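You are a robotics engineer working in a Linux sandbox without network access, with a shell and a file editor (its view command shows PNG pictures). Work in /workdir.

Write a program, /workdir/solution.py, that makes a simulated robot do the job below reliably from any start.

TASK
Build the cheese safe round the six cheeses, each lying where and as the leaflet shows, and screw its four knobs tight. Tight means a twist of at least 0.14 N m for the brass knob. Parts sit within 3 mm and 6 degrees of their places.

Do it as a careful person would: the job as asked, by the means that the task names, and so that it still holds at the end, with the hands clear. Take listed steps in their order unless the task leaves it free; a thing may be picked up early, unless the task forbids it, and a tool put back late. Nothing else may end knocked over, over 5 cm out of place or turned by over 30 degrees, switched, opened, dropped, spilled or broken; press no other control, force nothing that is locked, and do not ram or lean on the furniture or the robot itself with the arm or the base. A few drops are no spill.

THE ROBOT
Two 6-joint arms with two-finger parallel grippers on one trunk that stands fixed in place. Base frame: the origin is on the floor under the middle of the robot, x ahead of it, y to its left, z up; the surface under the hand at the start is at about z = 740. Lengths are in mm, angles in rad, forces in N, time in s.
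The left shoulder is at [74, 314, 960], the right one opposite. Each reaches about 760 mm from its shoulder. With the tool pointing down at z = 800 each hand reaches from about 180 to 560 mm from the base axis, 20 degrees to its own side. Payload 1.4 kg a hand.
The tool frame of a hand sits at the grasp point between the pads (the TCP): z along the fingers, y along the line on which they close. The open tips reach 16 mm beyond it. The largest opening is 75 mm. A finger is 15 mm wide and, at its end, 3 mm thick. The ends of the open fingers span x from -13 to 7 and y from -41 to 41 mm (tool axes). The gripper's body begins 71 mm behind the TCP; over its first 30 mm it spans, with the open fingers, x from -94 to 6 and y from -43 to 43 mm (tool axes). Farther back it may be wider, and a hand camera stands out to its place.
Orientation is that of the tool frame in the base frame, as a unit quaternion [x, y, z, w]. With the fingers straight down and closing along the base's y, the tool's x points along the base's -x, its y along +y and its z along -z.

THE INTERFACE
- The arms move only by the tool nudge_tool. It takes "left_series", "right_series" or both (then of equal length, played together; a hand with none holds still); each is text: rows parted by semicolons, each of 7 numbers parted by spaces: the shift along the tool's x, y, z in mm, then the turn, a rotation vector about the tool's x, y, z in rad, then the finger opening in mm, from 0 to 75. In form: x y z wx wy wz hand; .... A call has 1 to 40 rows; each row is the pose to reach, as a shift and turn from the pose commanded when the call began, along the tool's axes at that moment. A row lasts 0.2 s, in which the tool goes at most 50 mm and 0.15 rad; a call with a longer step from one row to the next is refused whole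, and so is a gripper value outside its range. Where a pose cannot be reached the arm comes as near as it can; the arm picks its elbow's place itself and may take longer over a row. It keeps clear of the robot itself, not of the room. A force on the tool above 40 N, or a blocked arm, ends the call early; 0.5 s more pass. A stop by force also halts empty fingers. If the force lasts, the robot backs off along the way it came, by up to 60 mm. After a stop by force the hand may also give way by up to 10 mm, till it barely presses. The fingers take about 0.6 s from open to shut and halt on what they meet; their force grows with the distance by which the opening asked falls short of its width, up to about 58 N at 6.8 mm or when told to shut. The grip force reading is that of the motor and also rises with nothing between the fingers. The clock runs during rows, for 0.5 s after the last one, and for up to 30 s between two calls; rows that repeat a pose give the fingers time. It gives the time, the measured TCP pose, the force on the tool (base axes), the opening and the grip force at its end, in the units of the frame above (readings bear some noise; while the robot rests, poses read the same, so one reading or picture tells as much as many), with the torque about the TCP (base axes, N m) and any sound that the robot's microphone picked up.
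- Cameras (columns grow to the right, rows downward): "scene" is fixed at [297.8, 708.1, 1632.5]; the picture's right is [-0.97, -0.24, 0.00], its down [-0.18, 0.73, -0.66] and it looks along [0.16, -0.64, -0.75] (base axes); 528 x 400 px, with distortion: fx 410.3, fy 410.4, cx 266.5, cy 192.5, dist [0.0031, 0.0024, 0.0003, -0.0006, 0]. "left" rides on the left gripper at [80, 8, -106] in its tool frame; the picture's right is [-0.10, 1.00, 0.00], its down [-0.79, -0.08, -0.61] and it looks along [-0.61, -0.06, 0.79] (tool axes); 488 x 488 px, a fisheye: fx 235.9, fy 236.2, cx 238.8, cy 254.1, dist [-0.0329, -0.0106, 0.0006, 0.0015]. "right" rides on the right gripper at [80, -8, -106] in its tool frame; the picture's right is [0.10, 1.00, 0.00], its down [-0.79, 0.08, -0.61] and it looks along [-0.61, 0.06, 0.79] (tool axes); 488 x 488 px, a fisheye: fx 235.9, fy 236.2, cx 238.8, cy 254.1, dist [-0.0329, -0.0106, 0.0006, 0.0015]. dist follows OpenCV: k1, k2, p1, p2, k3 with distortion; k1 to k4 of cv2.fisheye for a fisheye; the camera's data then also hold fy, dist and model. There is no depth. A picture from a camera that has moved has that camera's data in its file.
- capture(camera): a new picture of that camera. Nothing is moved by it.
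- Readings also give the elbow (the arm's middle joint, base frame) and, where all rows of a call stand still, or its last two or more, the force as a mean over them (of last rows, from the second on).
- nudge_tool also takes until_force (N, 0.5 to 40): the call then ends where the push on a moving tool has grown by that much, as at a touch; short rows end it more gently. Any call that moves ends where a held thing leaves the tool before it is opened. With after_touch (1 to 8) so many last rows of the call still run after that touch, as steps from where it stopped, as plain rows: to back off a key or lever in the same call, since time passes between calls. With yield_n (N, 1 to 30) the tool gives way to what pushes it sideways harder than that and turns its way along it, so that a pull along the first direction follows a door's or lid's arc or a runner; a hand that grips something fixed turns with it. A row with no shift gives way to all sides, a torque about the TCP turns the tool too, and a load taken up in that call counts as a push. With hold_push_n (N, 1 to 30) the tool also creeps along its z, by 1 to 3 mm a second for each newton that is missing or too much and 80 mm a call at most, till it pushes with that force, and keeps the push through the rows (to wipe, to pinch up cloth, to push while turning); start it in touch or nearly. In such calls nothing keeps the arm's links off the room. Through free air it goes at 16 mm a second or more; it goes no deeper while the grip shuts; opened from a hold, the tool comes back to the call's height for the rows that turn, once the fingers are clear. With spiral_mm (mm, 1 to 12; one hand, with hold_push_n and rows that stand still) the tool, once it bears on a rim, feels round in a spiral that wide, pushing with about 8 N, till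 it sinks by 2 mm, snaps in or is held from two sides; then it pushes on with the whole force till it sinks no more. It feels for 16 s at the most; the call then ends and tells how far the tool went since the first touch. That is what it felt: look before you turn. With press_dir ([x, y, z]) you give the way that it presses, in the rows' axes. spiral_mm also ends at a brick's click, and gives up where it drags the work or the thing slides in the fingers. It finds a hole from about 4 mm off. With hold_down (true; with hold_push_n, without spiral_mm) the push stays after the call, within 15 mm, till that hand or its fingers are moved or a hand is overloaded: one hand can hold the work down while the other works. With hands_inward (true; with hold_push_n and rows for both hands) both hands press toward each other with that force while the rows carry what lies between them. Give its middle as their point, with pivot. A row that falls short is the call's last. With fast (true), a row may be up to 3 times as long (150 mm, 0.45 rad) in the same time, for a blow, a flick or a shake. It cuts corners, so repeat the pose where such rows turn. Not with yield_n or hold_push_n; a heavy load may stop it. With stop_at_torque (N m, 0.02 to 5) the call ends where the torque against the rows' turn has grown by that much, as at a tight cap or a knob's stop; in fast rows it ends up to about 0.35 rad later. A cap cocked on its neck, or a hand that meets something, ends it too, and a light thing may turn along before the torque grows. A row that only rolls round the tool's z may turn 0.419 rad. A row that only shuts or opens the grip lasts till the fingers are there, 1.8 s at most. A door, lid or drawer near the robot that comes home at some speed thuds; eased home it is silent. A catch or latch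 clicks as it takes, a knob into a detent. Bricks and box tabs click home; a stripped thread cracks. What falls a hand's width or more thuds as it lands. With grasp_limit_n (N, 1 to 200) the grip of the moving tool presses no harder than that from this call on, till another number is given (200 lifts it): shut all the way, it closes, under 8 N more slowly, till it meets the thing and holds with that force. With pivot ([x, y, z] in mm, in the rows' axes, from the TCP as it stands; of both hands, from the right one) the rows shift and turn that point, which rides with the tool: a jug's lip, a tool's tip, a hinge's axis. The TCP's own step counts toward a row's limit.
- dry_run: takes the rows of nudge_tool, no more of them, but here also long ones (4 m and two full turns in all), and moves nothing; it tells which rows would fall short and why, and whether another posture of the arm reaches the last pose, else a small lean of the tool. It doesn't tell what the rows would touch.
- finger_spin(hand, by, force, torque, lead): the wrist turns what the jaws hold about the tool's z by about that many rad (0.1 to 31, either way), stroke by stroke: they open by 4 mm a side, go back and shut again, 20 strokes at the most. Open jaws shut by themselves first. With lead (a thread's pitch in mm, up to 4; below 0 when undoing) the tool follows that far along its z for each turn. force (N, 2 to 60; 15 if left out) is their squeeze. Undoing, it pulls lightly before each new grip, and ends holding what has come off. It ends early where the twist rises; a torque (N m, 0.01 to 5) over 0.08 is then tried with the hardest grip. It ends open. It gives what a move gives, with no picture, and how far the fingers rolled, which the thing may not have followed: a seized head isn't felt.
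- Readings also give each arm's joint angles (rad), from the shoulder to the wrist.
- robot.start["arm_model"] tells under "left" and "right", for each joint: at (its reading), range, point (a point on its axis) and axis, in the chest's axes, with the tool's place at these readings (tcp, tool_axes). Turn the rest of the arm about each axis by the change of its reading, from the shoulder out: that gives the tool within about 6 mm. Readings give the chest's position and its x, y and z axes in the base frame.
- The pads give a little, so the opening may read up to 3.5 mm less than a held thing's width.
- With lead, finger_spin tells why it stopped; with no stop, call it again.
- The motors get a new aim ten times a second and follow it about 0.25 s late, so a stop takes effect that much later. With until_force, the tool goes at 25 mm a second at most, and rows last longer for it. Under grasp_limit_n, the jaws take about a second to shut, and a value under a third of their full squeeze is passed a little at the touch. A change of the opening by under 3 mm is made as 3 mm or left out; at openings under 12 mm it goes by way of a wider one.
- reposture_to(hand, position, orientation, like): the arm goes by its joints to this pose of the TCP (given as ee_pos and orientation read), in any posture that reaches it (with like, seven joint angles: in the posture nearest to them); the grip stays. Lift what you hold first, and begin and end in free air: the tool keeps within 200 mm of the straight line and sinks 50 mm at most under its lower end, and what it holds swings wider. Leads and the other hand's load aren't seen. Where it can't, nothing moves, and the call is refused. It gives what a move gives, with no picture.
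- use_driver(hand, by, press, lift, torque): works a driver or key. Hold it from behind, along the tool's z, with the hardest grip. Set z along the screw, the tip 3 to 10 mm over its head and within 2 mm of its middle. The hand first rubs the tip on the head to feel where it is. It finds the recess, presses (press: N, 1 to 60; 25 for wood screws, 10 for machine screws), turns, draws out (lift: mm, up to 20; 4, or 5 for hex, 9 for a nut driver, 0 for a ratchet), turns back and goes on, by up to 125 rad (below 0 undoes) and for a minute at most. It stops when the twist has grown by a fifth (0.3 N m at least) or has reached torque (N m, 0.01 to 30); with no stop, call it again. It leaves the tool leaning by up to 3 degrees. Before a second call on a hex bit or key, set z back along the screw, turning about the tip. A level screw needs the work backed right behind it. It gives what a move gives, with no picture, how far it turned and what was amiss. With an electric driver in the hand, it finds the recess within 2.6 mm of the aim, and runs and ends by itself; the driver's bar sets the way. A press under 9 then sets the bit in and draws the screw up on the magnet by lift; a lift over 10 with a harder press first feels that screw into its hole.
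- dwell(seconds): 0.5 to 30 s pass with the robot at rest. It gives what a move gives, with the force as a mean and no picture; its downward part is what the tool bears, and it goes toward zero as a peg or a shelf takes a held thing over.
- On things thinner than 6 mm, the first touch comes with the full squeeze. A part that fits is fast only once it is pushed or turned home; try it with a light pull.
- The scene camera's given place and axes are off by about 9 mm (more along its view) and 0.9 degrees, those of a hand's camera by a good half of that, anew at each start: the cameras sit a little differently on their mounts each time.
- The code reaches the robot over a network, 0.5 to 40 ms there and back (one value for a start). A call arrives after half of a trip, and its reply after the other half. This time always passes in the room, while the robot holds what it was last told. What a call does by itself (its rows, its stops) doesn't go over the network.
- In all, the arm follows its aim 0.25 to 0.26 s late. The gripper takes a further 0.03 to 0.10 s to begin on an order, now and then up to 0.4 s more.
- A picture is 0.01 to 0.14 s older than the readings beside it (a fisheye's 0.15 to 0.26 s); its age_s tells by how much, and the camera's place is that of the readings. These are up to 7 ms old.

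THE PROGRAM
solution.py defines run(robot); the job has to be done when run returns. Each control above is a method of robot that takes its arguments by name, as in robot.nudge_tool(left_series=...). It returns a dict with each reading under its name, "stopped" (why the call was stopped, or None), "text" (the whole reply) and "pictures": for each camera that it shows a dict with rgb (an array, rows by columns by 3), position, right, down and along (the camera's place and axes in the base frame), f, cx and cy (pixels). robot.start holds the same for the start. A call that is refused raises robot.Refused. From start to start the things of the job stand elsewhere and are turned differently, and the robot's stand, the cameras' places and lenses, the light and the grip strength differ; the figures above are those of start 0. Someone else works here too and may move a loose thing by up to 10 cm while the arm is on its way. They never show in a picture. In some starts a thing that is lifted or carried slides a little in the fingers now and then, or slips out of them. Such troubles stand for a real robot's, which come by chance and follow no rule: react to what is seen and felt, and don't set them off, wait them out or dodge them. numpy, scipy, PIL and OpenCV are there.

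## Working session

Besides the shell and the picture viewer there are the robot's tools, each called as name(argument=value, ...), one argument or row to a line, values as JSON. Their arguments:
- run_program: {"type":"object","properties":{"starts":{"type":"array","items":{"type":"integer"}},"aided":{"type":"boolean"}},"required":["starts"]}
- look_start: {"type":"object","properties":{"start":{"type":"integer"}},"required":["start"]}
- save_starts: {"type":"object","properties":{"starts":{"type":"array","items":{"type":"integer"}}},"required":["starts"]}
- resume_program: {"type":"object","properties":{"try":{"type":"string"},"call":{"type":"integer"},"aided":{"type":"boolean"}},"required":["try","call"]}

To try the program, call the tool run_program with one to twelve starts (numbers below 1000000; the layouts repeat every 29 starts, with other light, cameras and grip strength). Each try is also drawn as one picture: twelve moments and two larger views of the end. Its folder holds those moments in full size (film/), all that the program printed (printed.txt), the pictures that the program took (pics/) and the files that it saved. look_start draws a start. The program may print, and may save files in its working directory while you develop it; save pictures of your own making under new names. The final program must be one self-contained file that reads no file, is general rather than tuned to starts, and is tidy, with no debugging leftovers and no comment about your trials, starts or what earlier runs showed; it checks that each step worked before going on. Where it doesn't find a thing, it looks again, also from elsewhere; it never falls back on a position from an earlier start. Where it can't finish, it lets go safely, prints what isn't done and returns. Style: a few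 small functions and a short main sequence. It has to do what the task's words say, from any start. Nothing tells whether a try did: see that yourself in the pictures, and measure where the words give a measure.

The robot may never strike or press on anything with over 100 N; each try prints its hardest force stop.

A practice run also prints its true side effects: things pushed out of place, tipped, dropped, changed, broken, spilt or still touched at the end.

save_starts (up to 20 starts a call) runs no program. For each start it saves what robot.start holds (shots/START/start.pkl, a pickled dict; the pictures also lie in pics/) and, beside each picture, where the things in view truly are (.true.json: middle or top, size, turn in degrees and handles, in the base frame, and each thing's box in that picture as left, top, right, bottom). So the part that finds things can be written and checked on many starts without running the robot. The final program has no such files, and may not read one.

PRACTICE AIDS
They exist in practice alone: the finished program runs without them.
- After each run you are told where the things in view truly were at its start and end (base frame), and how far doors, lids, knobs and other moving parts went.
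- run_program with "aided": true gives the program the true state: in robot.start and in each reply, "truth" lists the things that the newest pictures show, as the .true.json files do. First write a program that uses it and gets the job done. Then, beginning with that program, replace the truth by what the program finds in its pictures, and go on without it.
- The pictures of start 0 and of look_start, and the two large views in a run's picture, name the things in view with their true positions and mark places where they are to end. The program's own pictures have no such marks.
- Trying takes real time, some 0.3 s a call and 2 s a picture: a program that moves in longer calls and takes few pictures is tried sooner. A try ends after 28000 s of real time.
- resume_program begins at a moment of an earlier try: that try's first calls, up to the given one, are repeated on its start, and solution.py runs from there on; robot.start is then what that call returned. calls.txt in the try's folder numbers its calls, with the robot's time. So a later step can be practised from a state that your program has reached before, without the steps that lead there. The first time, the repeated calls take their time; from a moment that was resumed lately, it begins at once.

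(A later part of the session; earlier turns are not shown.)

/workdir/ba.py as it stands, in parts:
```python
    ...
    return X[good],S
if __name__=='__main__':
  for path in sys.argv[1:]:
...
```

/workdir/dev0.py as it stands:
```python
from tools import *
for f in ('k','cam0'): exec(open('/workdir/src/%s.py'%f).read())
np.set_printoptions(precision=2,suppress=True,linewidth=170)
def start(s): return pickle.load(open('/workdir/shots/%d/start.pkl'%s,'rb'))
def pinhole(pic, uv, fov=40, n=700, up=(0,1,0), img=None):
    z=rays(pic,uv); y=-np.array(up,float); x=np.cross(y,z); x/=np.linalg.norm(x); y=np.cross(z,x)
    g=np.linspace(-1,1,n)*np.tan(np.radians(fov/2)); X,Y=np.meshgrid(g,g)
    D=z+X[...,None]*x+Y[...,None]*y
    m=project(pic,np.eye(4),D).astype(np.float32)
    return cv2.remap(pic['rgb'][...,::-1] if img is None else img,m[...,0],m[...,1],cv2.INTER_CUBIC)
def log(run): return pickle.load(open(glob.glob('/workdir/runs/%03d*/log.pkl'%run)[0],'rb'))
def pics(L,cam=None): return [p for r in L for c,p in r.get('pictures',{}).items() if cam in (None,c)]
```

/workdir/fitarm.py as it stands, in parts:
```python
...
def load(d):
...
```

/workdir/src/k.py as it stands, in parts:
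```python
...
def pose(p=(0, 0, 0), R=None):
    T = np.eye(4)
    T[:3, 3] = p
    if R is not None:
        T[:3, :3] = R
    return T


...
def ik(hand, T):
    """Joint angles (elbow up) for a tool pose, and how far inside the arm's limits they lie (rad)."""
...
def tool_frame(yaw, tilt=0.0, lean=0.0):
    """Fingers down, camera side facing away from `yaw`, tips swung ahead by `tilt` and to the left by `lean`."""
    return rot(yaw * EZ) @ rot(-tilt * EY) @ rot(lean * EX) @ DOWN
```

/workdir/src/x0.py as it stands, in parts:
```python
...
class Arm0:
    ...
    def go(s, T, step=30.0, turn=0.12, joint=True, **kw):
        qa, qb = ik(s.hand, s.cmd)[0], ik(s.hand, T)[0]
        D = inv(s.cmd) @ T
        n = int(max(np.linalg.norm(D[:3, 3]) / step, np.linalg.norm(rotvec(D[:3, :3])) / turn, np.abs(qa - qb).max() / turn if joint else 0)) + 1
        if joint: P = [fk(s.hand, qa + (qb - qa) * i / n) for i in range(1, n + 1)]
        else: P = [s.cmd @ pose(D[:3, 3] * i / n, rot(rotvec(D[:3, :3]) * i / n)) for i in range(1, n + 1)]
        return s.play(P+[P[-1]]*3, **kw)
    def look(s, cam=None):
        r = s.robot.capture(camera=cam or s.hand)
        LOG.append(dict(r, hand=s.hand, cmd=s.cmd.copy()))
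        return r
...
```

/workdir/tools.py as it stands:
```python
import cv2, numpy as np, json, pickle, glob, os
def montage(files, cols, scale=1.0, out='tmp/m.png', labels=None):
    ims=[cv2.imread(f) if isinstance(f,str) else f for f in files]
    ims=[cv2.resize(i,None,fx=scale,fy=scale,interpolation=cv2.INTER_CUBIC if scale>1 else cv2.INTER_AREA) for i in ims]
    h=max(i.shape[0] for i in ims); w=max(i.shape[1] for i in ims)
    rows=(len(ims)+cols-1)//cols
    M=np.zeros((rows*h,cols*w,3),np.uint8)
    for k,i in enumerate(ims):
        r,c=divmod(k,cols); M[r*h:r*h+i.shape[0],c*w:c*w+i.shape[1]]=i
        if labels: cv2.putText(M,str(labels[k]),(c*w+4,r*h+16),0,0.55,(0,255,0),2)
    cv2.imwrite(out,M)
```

View /workdir/tmp/m.png

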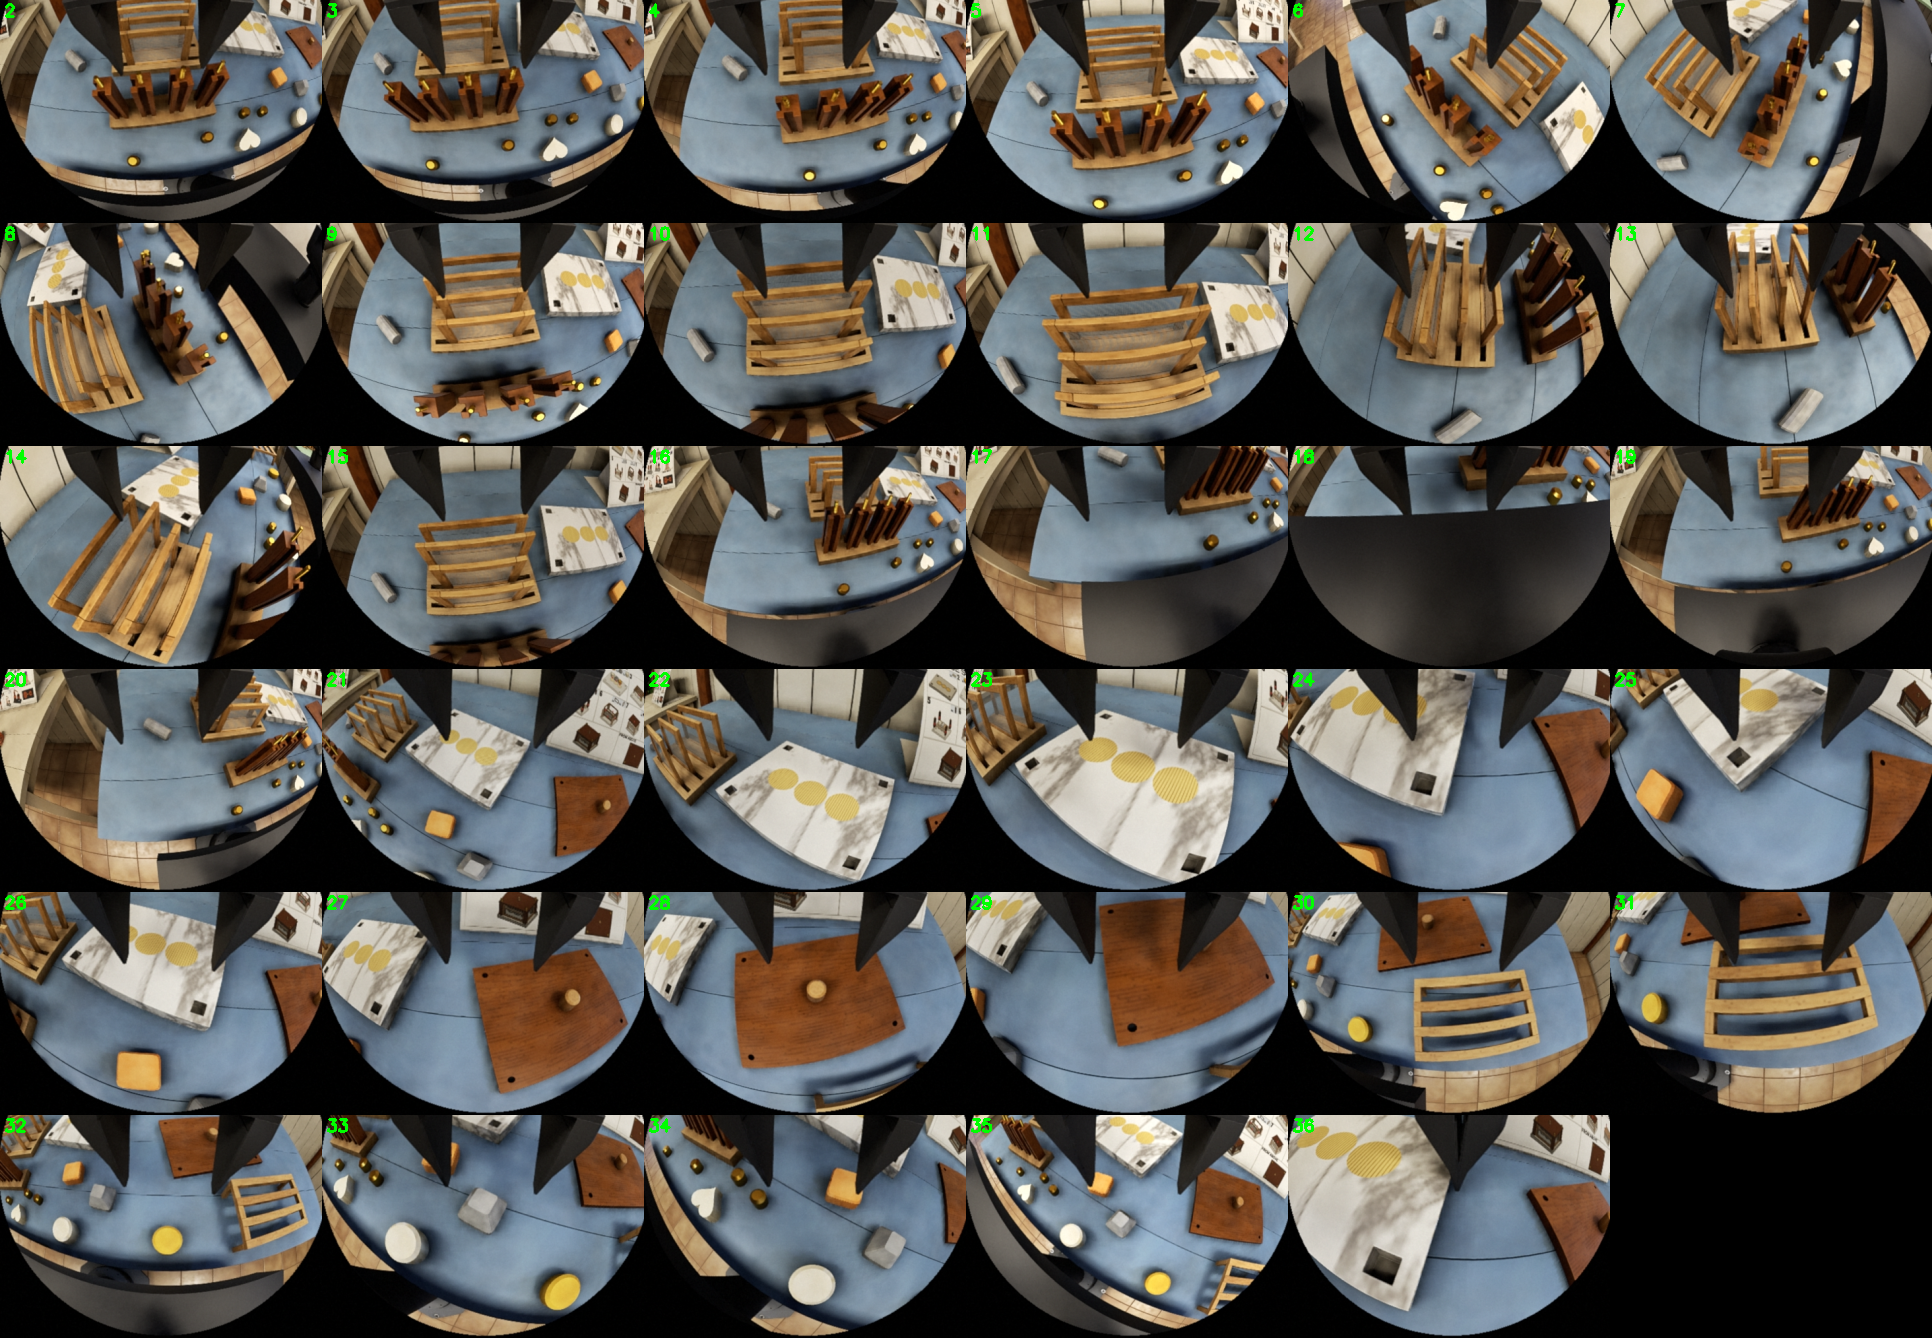

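View /workdir/tmp/m2.png

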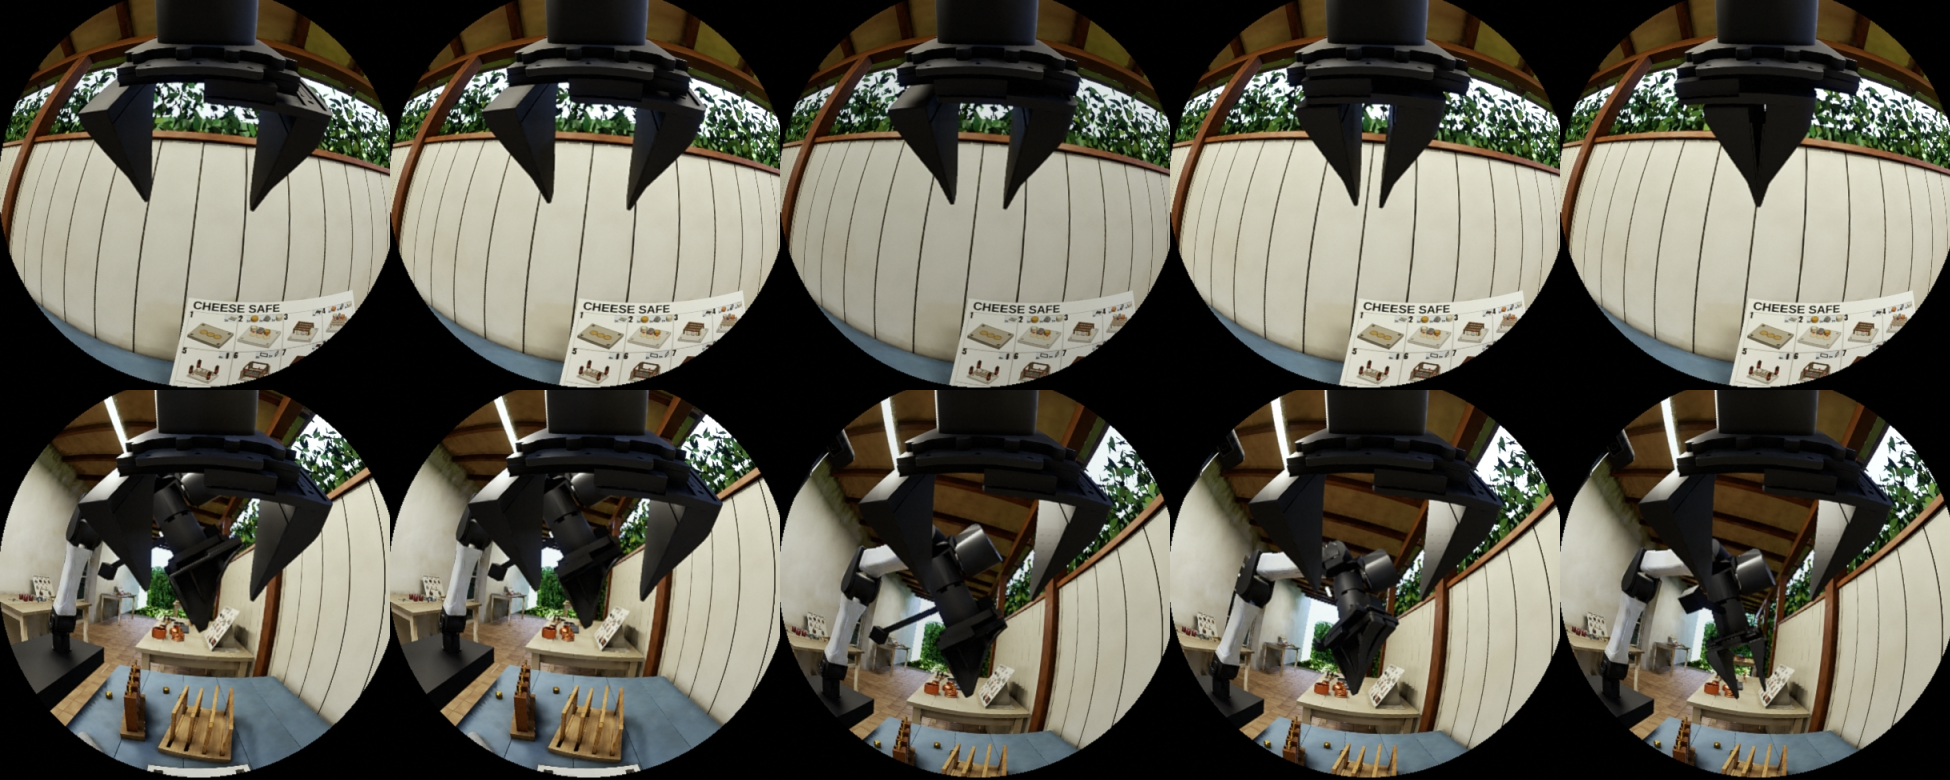

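```bash
cd /workdir; export OMP_NUM_THREADS=1; cat > lay.py <<'E'
from dev0 import *
def truth(s):
    T=[]
    for f in glob.glob('/workdir/shots/%d/pics/*.true.json'%s):
        for t in json.load(open(f))['things']:
            if not any(u['name']==t['name'] and np.linalg.norm(np.subtract(u['centre'],t['centre']))<3 for u in T): T.append(t)
    return T
if __name__=='__main__':
  for s in range(29):
    T=truth(s); g=lambda n:[t for t in T if n in t['name']]
    b=g('base')[0]; P=g('post'); N=g('panel')
    o='%2d B(%3d,%4d,%4d)'%(s,*b['centre'][:2],(b['yaw']+45)%180-45)
    if P:
        P.sort(key=lambda t:t['centre'][1]); o+=' P%d(%3d,%3d)-(%3d,%3d)'%(len(P),*P[0]['centre'][:2],*P[-1]['centre'][:2])
    if N:
        N.sort(key=lambda t:t['centre'][0]); t=N[-1]; a=np.radians(t['yaw']+90); n=np.array([np.cos(a),np.sin(a)]); c=np.array(t['centre'][:2])-(60,300)
        o+=' N%d far(%3d,%3d) n%3d D%3d off%4d'%(len(N),*t['centre'][:2],t['yaw']+90,c@n,c@[-n[1],n[0]])
    for n in ('shelf','roof'):
        for t in g(n): o+=' %s(%3d,%4d,%4d)'%(n[0],*t['centre'][:2],(t['yaw']+45)%180-45)
    o+=' cmin %d'%min(t['centre'][0] for t in T)
    print(o)
  print(set(t['name'] for s in range(29) for t in truth(s)))
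E
python lay.py
```

```text
 0 B(688,  15,  -4) P4(492,168)-(494,318) N4 far(687,240) n  0 D627 off -60 s(450,-453, 101) r(652,-372,  94) cmin 382
 1 B(575, -81,   1) P4(445,138)-(405,282) N4 far(705,193) n -3 D649 off -73 s(356,-467,  93) r(540,-345,  84) cmin 272
 2 B(487,-132,  94) P4(333,179)-(359,326) N4 far(565,159) n 17 D441 off-282 s(302,-459,  86) r(490,-430,  92) cmin 241
 3 B(638,-130,  84) P4(499,141)-(490,291) N4 far(714,138) n-16 D673 off  24 s(381,-524,  86) r(558,-453,  91) cmin 341
 4 B(536, -66,  79) P4(324,131)-(313,281) N4 far(541,212) n  2 D477 off-104 s(271,-498,  95) r(469,-409, 102) cmin 226
 5 B(611,  11,   7) P4(333,260)-(327,410) N4 far(664,306) n -4 D602 off  48 s(328,-374,  88) r(522,-396,  82) cmin 293
 6 B(652, -94,  11) P4(443,164)-(444,314) N4 far(699,181) n-12 D649 off  16 s(400,-484,  77) r(606,-394,  91) cmin 307
 7 B(636, -79, -13) P4(428,143)-(413,292) N4 far(756,193) n 17 D634 off-305 s(397,-473, 103) r(595,-425,  86) cmin 297
 8 B(489, -76,  91) P4(342,154)-(318,302) N4 far(559,175) n-13 D514 off  -9 s(271,-467,  98) r(465,-390,  99) cmin 233
 9 B(549,-197,  90) P4(483,  1)-(475,151) N4 far(712, 99) n -3 D661 off-166 s(411,-508,  75) r(602,-458,  87) cmin 329
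10 B(678, -27,  82) P4(410,239)-(441,386) N4 far(630,240) n -1 D570 off -50 s(370,-295,  92) r(555,-361,  84) cmin 354
11 B(551, -46,  90) P4(377,240)-(347,387) N4 far(574,316) n  2 D514 off  -1 s(322,-365,  95) r(540,-310,   1) cmin 261
12 B(700, -56,  15) P4(357,182)-(422,317) N4 far(649,205) n  2 D585 off-115 s(395,-497,  75) r(607,-416,  94) cmin 357
13 B(646, -74,  -2) P4(433,159)-(433,309) N4 far(670,204) n 23 D523 off-326 s(416,-578,  89) r(558,-376,   2) cmin 317
14 B(599, -31,  79) P4(286,139)-(298,289) N4 far(523,235) n -6 D467 off -16 s(248,-358,  91) r(435,-424,  81) cmin 186
15 B(527,-139,  90) P4(414,150)-(397,299) N4 far(650,156) n 21 D499 off-345 s(338,-484,  87) r(544,-431,  80) cmin 279
16 B(562, -52,   9) P4(355,194)-(364,344) N4 far(611,311) n 30 D482 off-265 s(339,-445, 108) r(539,-383,  86) cmin 339
17 B(534, -32,  88) P4(375,260)-(375,410) N4 far(597,258) n -2 D538 off -23 s(330,-318,  98) r(517,-298,  92) cmin 268
18 B(567, -95, -13) P4(510,241)-(434,371) N4 far(735,229) n -2 D677 off -47 s(371,-440,  97) r(578,-333,  -3) cmin 371
19 B(530, -65,   4) P4(313,151)-(351,297) N4 far(575,162) n -6 D526 off -83 s(263,-383,  86) r(507,-434,  93) cmin 218
20 B(604,-155,  90) P4(457,128)-(496,273) N4 far(730,187) n 25 D559 off-385 s(413,-534,  92) r(616,-439,  87) cmin 335
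21 B(545,-170,   8) P4(453,108)-(431,256) N4 far(714, 79) n-31 D674 off 147 s(378,-499, 104) r(580,-476,  91) cmin 316
22 B(573, -43,  84) P4(404,119)-(331,250) N4 far(635,236) n  8 D560 off-143 s(269,-507,  94) r(453,-384,  96) cmin 220
23 B(664,-109,  83) P4(479, 51)-(473,201) N4 far(712,178) n  4 D641 off-167 s(411,-531,  87) r(627,-532,  73) cmin 374
24 B(629,  14,  93) P4(457,286)-(446,435) N4 far(678,315) n 14 D603 off-134 s(400,-353,  91) r(594,-318,  86) cmin 318
25 B(652, -15,  87) P4(398,153)-(380,302) N4 far(629,254) n -5 D570 off   3 s(406,-490,  95) r(536,-258,  -3) cmin 280
26 B(559, -53,   6) P4(382,220)-(400,369) N4 far(605,239) n-17 D539 off 101 s(381,-467,  97) r(561,-374,  88) cmin 292
27 B(506,-176,  -2) P4(379,149)-(433,289) N4 far(634, 75) n  3 D561 off-254 s(313,-531,  89) r(510,-484,  86) cmin 249
28 B(622, -30,  85) P4(494,230)-(486,379) N4 far(729,233) n-26 D630 off 233 s(439,-441,  87) r(621,-397,  87) cmin 439
{'short gauze panel', 'marble base', 'wooden roof', 'round white cheese', 'log cheese', 'slatted shelf', 'heart cheese', 'long gauze panel', 'grooved post', 'pyramid cheese', 'round yellow cheese'}
```

```bash
cd /workdir; ls start0 start0/pics pics runs/010_start5 runs/010_start5/film; cat runs/010_start5/printed.txt | tail -5; python -c "
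from tools import *
montage(['start0/pics/000_scene.png'],1,2.0)"
```

```text
pics:

runs/010_start5:
calls.txt
film
film.png
pics
printed.txt
solution.py

runs/010_start5/film:
00_0s.png
01_0s.png
02_5s.png
03_5s.png
04_10s.png
05_10s.png
06_18s.png
07_18s.png
08_21s.png
09_21s.png
10_21s.png
11_21s.png

start0:
pics

start0/pics:
000_left.json
000_left.png
000_right.json
000_right.png
000_scene.json
000_scene.png
[599.3, -84.6, 769.4] [600. -52. 768.] [-2.2, -11.1, 3.0] None [0.463, 1.145, 0.0, 0.967, 0.524, 1.955, 0.353]
[598.9, -82.7, 769.5] [600. -38. 768.] [-1.1, -14.3, 2.9] None [0.48, 1.187, 0.0, 0.887, 0.592, 2.007, 0.358]
[597.8, -70.2, 769.5] [600. -24. 768.] [-4.8, -13.6, 4.5] None [0.504, 1.236, 0.0, 0.785, 0.66, 2.028, 0.379]
[596.5, -57.7, 770.1] [600. -10. 768.] [-3.9, -13.4, 5.2] None [0.527, 1.293, 0.0, 0.667, 0.737, 2.044, 0.396]
[595.8, -55.5, 770.9] [600.   4. 768.] [-2.6, -16.4, 5.4] None [0.541, 1.37, 0.0, 0.508, 0.846, 2.082, 0.398]
```

View /workdir/tmp/m.png

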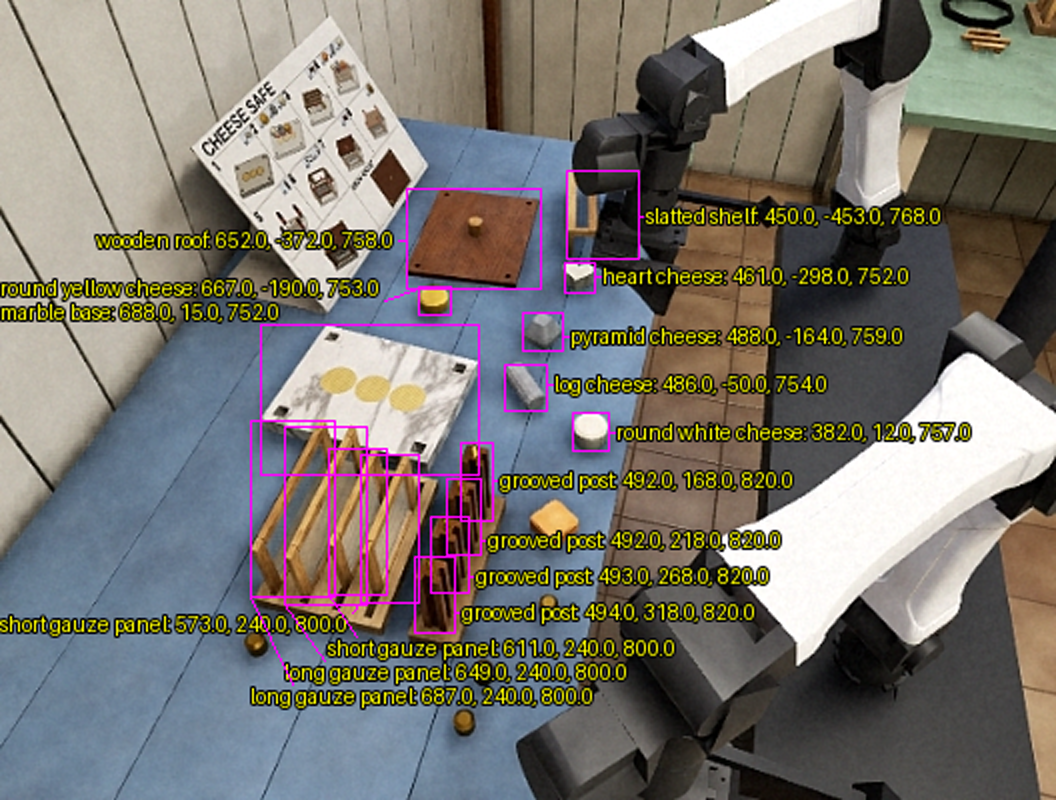

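```bash
cd /workdir; sed -n '/^def run/,$p' runs/010_start5/solution.py
```

```text
def run(robot):
    A = Arm0(robot, "right")
    A.width=0.0
    R=tool_frame(0,np.radians(35))
    A.go(pose((600,-130,860),R))
    A.go(pose((600,-130,770),R),joint=False,step=10)
    for k in range(10):
        T=pose((600,-80+14*k,768),R)
        if ik("right",T)[1]<0.03: break
        r=A.go(T,joint=False,step=5)
        print(r["right_ee_pos"],A.cmd[:3,3],r["right_wrist_force"],r["stopped"],r["right_joint angles"])
        if r["stopped"]: break
    A.go(pose((600,-100,770),R),joint=False,step=10)
    A.go(pose((600,-100,860),R),joint=False,step=10)
    A.look("scene")
```

```bash
cd /workdir; cat > src/e1.py <<'E'
def run(robot):
    A = Arm0(robot, "right")
    A.width=0.0
    R=tool_frame(0.2,np.radians(38))
    A.go(pose((570,-130,860),R))
    A.go(pose((570,-130,768),R),joint=False,step=10)
    for k in range(15):
        T=pose((570,-80+14*k,766),tool_frame(0.2+0.03*k,np.radians(38+k*.7)))
        if ik("right",T)[1]<0.03: break
        r=A.go(T,joint=False,step=5)
        if r["stopped"]: break
    print(r["right_ee_pos"],A.cmd[:3,3],r["right_wrist_force"],r["stopped"],r["right_joint angles"])
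    A.go(pose((570,-100,770),R),joint=False,step=10)
    A.go(pose((570,-100,860),R),joint=False,step=10)
    A.go(pose((400,-300,960),R))
    A.look("scene")
E
cat src/k.py src/x0.py src/e1.py > solution.py
```

```text
(no output)
```

run_program(
  starts=[5],
  aided=true,
)

```text
start 5: the program ran to its end; ended at 46 s after 21 calls; force stops 0; side effects: none; picture: runs/014_start5/film.png
truly, at the start (base frame, mm): marble base middle [611.0, 11.0, 752.0], turned -173.0 degrees; grooved post middle [327.0, 410.0, 820.0], turned 92.0 degrees; grooved post middle [329.0, 360.0, 820.0], turned 92.0 degrees; grooved post middle [331.0, 310.0, 820.0], turned 92.0 degrees; grooved post middle [333.0, 260.0, 820.0], turned 92.0 degrees; short gauze panel middle [550.0, 313.0, 800.0], turned -94.0 degrees; short gauze panel middle [588.0, 311.0, 800.0], turned -94.0 degrees; long gauze panel middle [626.0, 309.0, 800.0], turned -94.0 degrees; long gauze panel middle [664.0, 306.0, 800.0], turned -94.0 degrees; slatted shelf middle [328.0, -374.0, 768.0], turned -92.0 degrees; wooden roof middle [522.0, -396.0, 758.0], turned -98.0 degrees; round white cheese middle [293.0, 51.0, 757.0], turned -46.0 degrees; pyramid cheese middle [362.0, -236.0, 759.0], turned -39.0 degrees; round yellow cheese middle [552.0, -198.0, 753.0], turned -53.0 degrees; heart cheese middle [442.0, -185.0, 752.0], turned 78.0 degrees; log cheese middle [313.0, -53.0, 754.0], turned 52.0 degrees
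truly, at the end (base frame, mm): marble base middle [617.0, 147.0, 752.0], turned -179.0 degrees; grooved post middle [327.0, 410.0, 820.0], turned 92.0 degrees; grooved post middle [329.0, 360.0, 820.0], turned 92.0 degrees; grooved post middle [331.0, 310.0, 820.0], turned 92.0 degrees; grooved post middle [333.0, 260.0, 820.0], turned 92.0 degrees; short gauze panel middle [547.0, 342.0, 800.0], turned -89.0 degrees; short gauze panel middle [585.0, 343.0, 800.0], turned -89.0 degrees; long gauze panel middle [623.0, 343.0, 800.0], turned -90.0 degrees; long gauze panel middle [661.0, 344.0, 800.0], turned -90.0 degrees; slatted shelf middle [328.0, -374.0, 768.0], turned -92.0 degrees; wooden roof middle [522.0, -396.0, 758.0], turned -98.0 degrees; round white cheese middle [293.0, 51.0, 757.0], turned -46.0 degrees; pyramid cheese middle [362.0, -236.0, 759.0], turned -39.0 degrees; round yellow cheese middle [552.0, -198.0, 753.0], turned -53.0 degrees; heart cheese middle [442.0, -185.0, 752.0], turned 78.0 degrees; log cheese middle [313.0, -53.0, 754.0], turned 52.0 degrees
[598.5, 57.3, 771.8] [570. 116. 766.] [-1.6, -17.5, 8.8] None [0.667, 1.246, 0.0, 0.878, 0.227, 1.881, -0.031]
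```

```bash
cd /workdir; export OMP_NUM_THREADS=1; cat > z.py <<'E'
from dev0 import *
L=log(6);P=[p for p in pics(L) if p['model']=='fisheye']
def at(i,x,y,fov):  # montage coords
    c,r=(i-2)%6,(i-2)//6
    u=487-(x-c*322)/.66; v=487-((y-r*223)/.66+150)
    return pinhole(P[i],(u,v),fov,480)
montage([at(7,1760,140,26),at(6,1485,140,26),at(5,1070,135,30),at(5,1190,135,36),
 at(12,1540,330,40),at(14,140,410,36),at(13,1770,330,45),at(11,1070,390,36),
 at(33,410,1240,22),at(33,560,1290,22),at(33,485,1208,22),at(34,705,1200,18)],4)
montage([at(34,760,1195,12),at(34,845,1185,20),at(13,1800,410,26),at(26,138,1070,24),
 at(28,817,992,18),at(29,1132,1027,22),at(31,1730,1020,44),at(32,265,1220,44),at(36,1383,1265,30),at(23,1170,785,36),at(32,165,1240,16),at(11,1010,378,22)],4,out='tmp/m2.png')
E
python z.py
```

```text
(no output)
```

View /workdir/tmp/m.png

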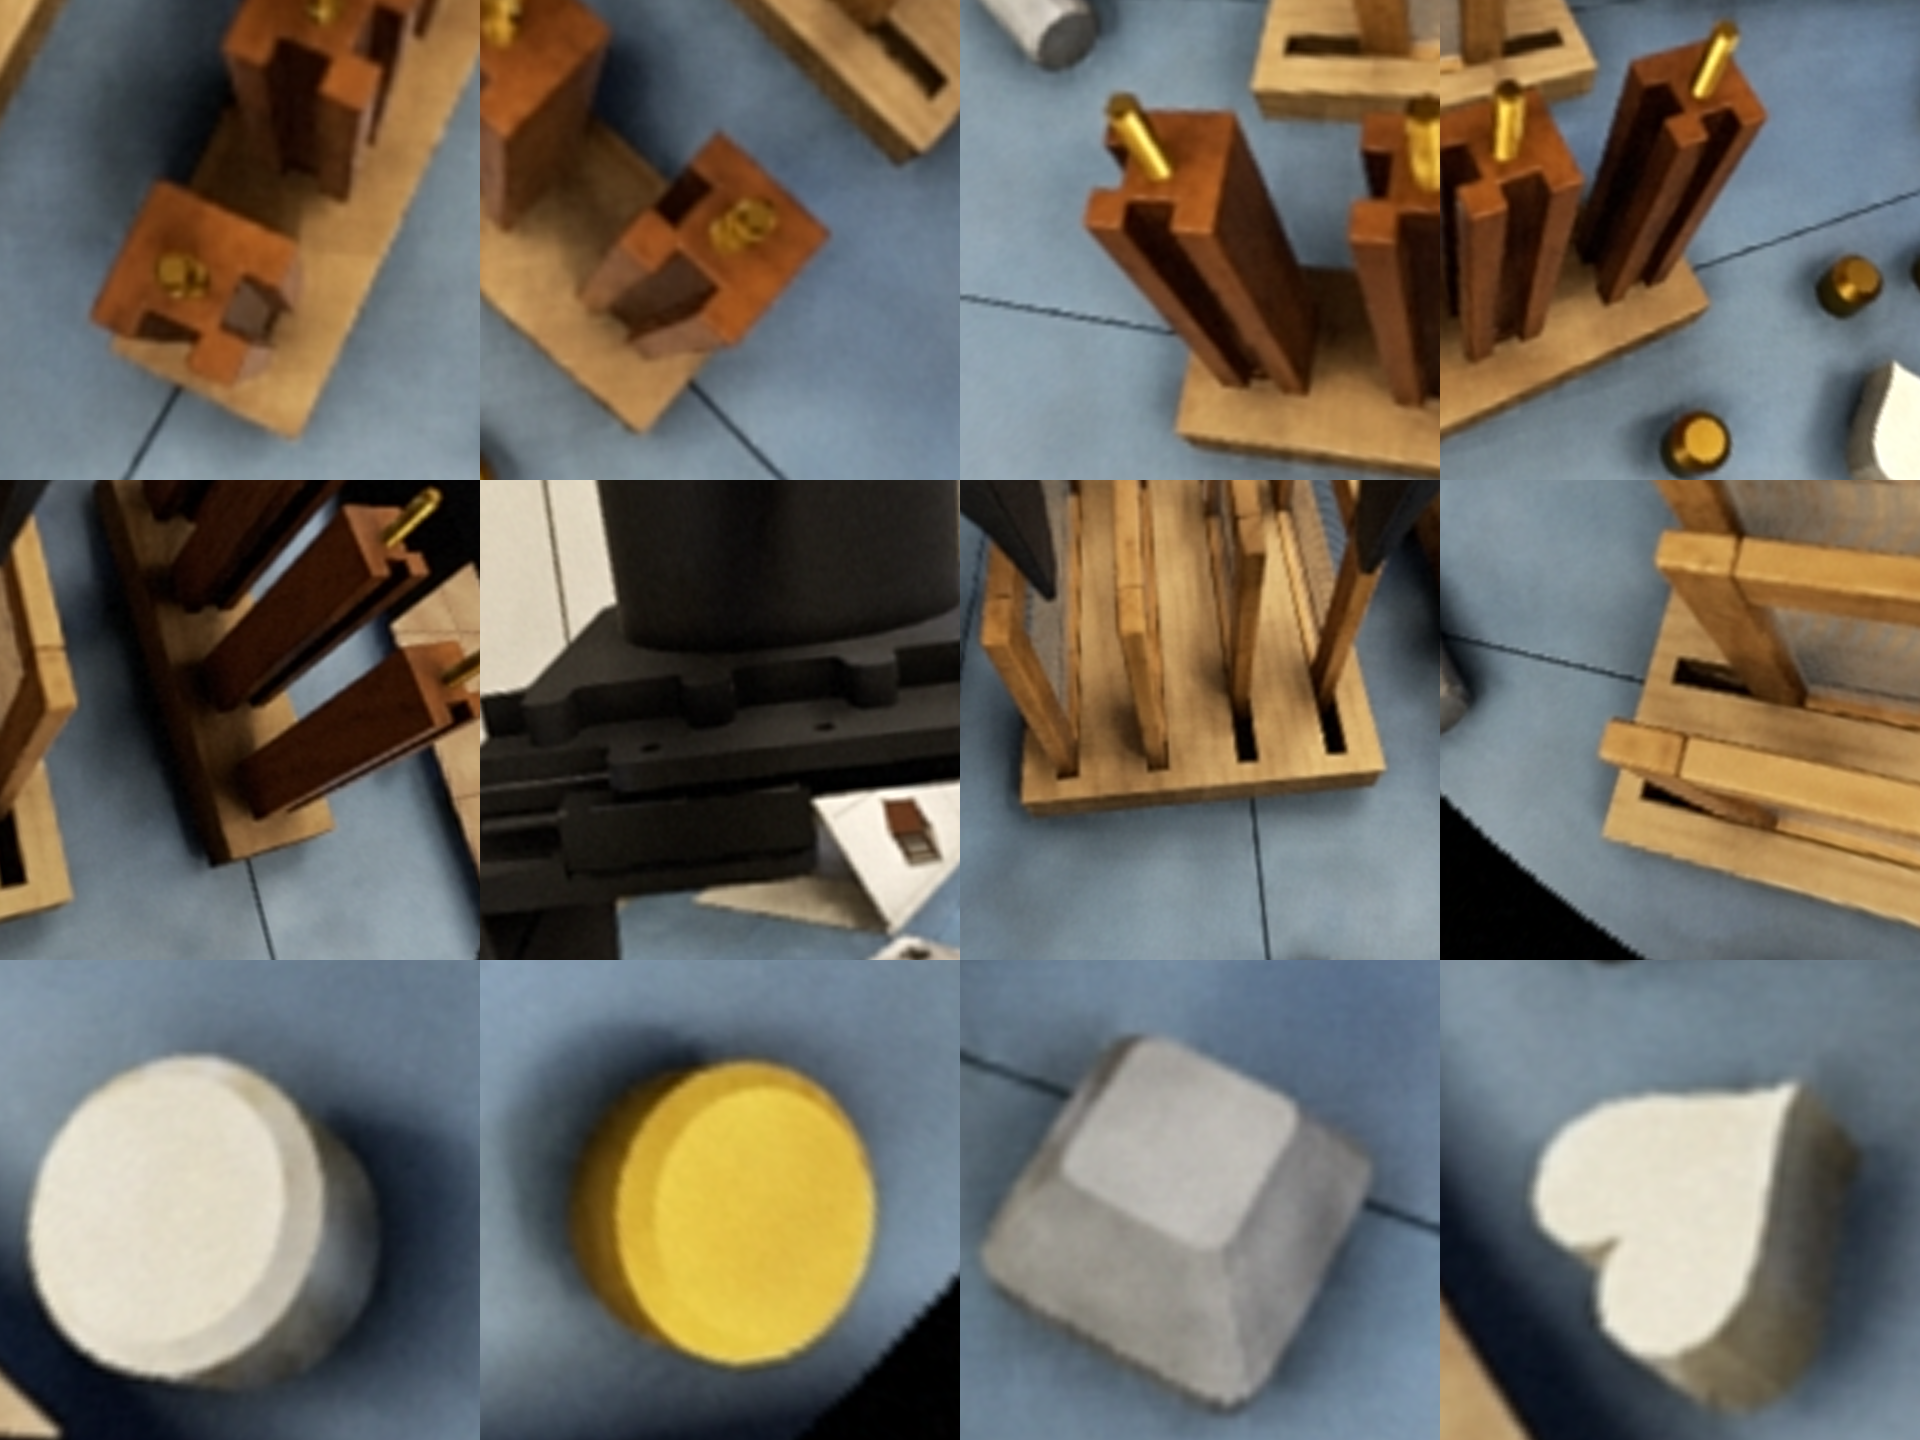

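View /workdir/tmp/m2.png

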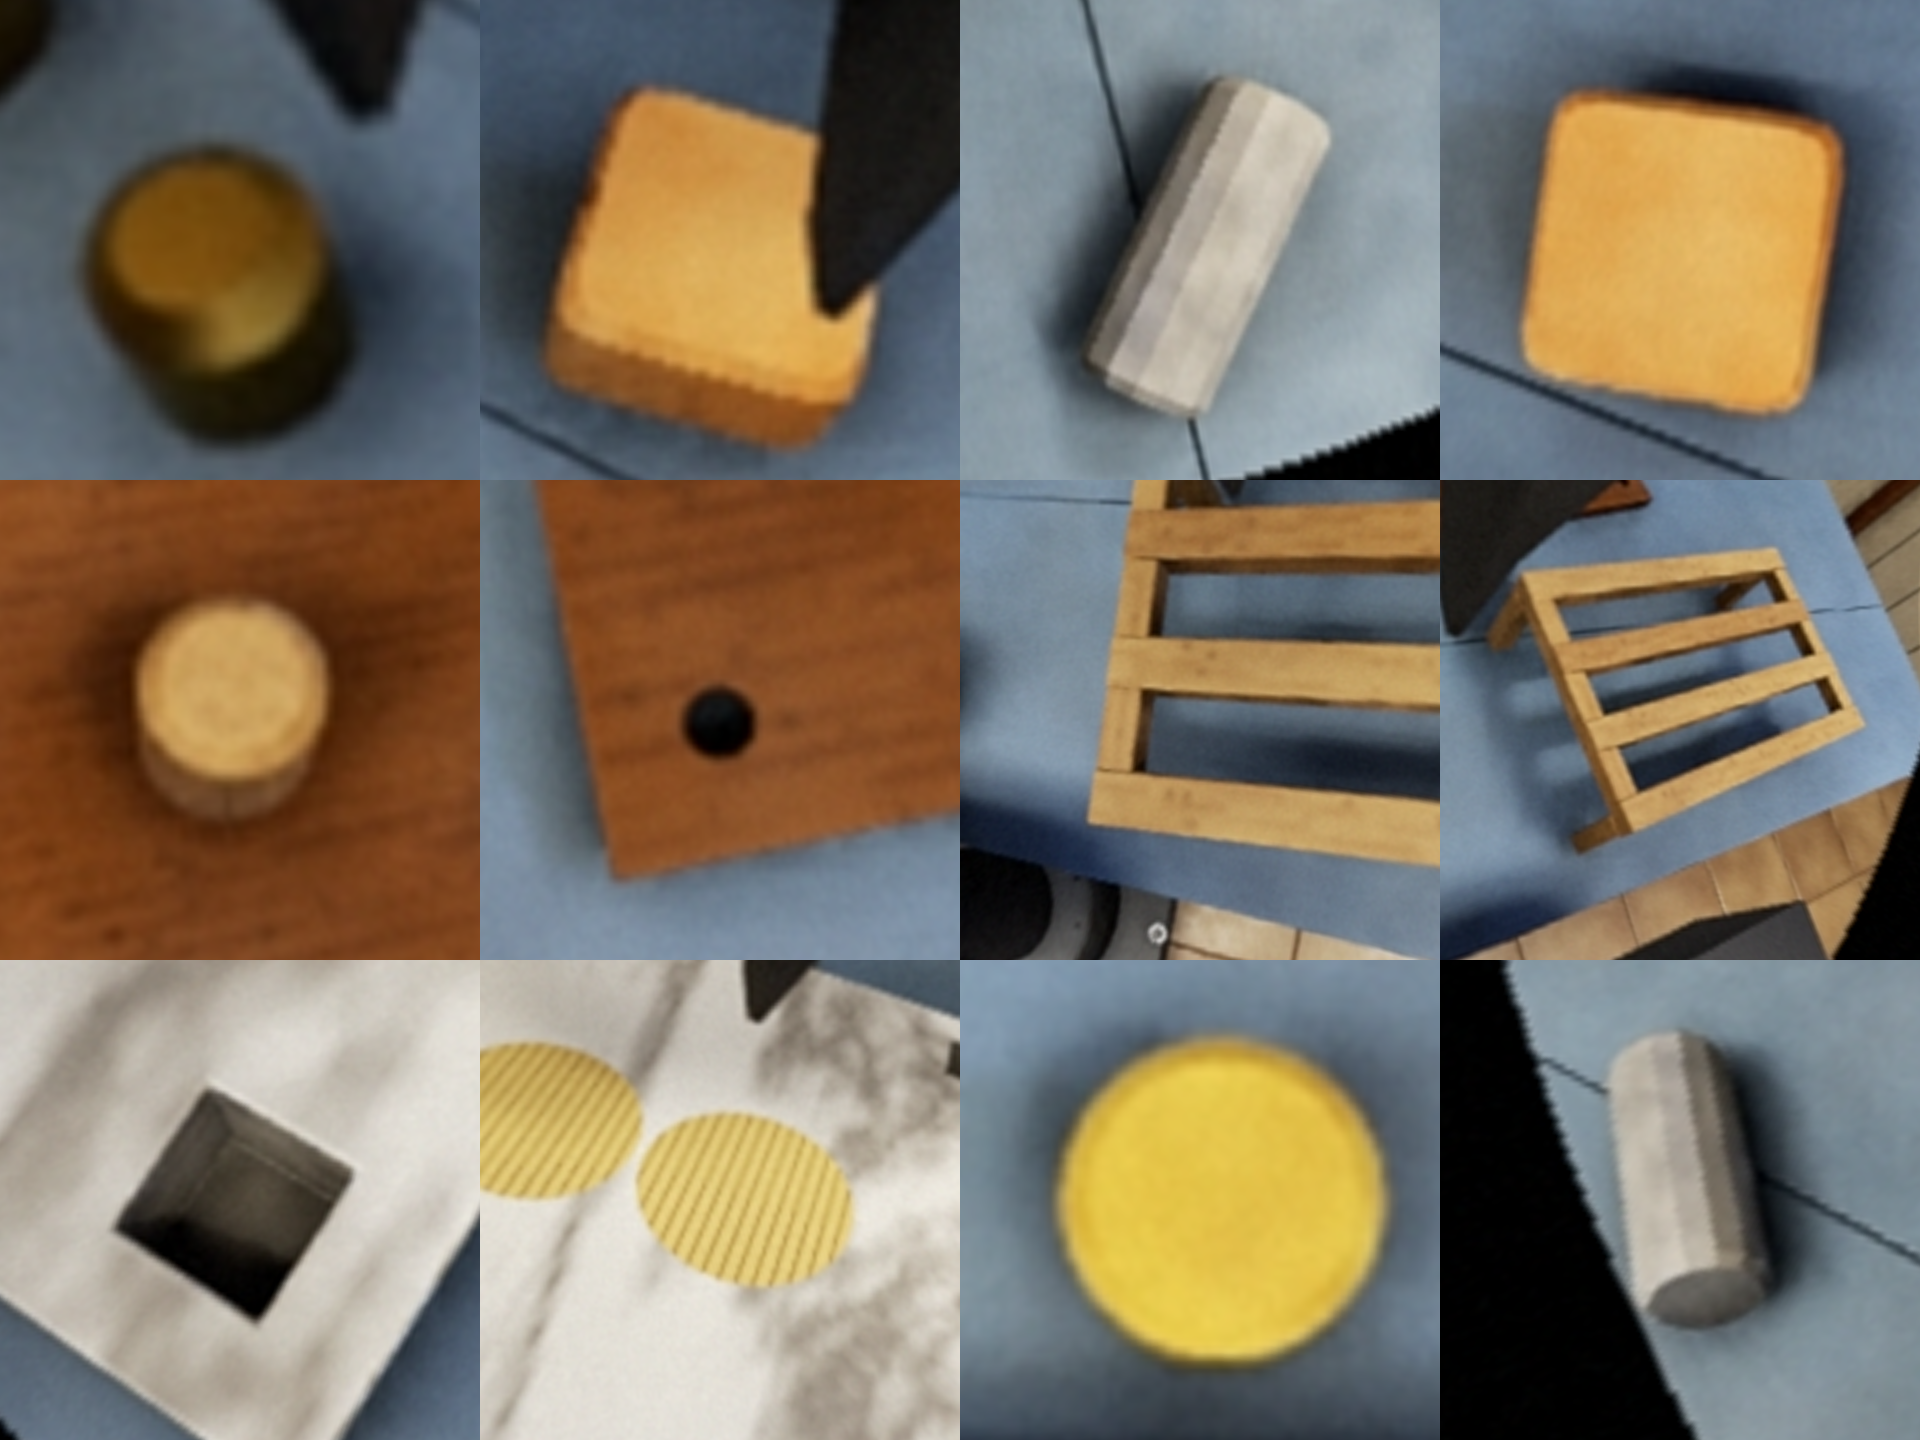

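```bash
cd /workdir; export OMP_NUM_THREADS=1; cat > z.py <<'E'
from dev0 import *
L=log(13);P=[p for p in pics(L) if p['model']=='fisheye']
def g(p):
    im=(255*(p['rgb'][230:488,60:420,::-1]/255.)**.5).astype(np.uint8)
    im=cv2.resize(im,None,fx=2.6,fy=2.6,interpolation=cv2.INTER_CUBIC)
    for u in range(60,420,20): cv2.putText(im,str(u),(int((u-60+.5)*2.6)-10,10),0,.35,(0,0,255)); 
    for v in range(240,488,20):
        cv2.putText(im,str(v),(0,int((v-230+.5)*2.6)+4),0,.35,(0,0,255))
        for u in range(80,420,20): cv2.circle(im,(int((u-60+.5)*2.6),int((v-230+.5)*2.6)),1,(0,0,255))
    return im
montage([g(P[2]),g(P[5]),g(P[8]),g(P[12])],2)
G=lambda im:(255*(im/255.)**.5).astype(np.uint8)
montage([G(pinhole(P[i],(487-(x-(i-14)*390.4)/.8,487-(y-390)/.8),f,600)) for i,x,y,f in ((14,190,565,50),(15,575,565,50),(16,955,610,56),(17,1350,620,50),(18,1725,630,50))],3,out='tmp/m2.png')
E
python z.py
```

```text
(no output)
```

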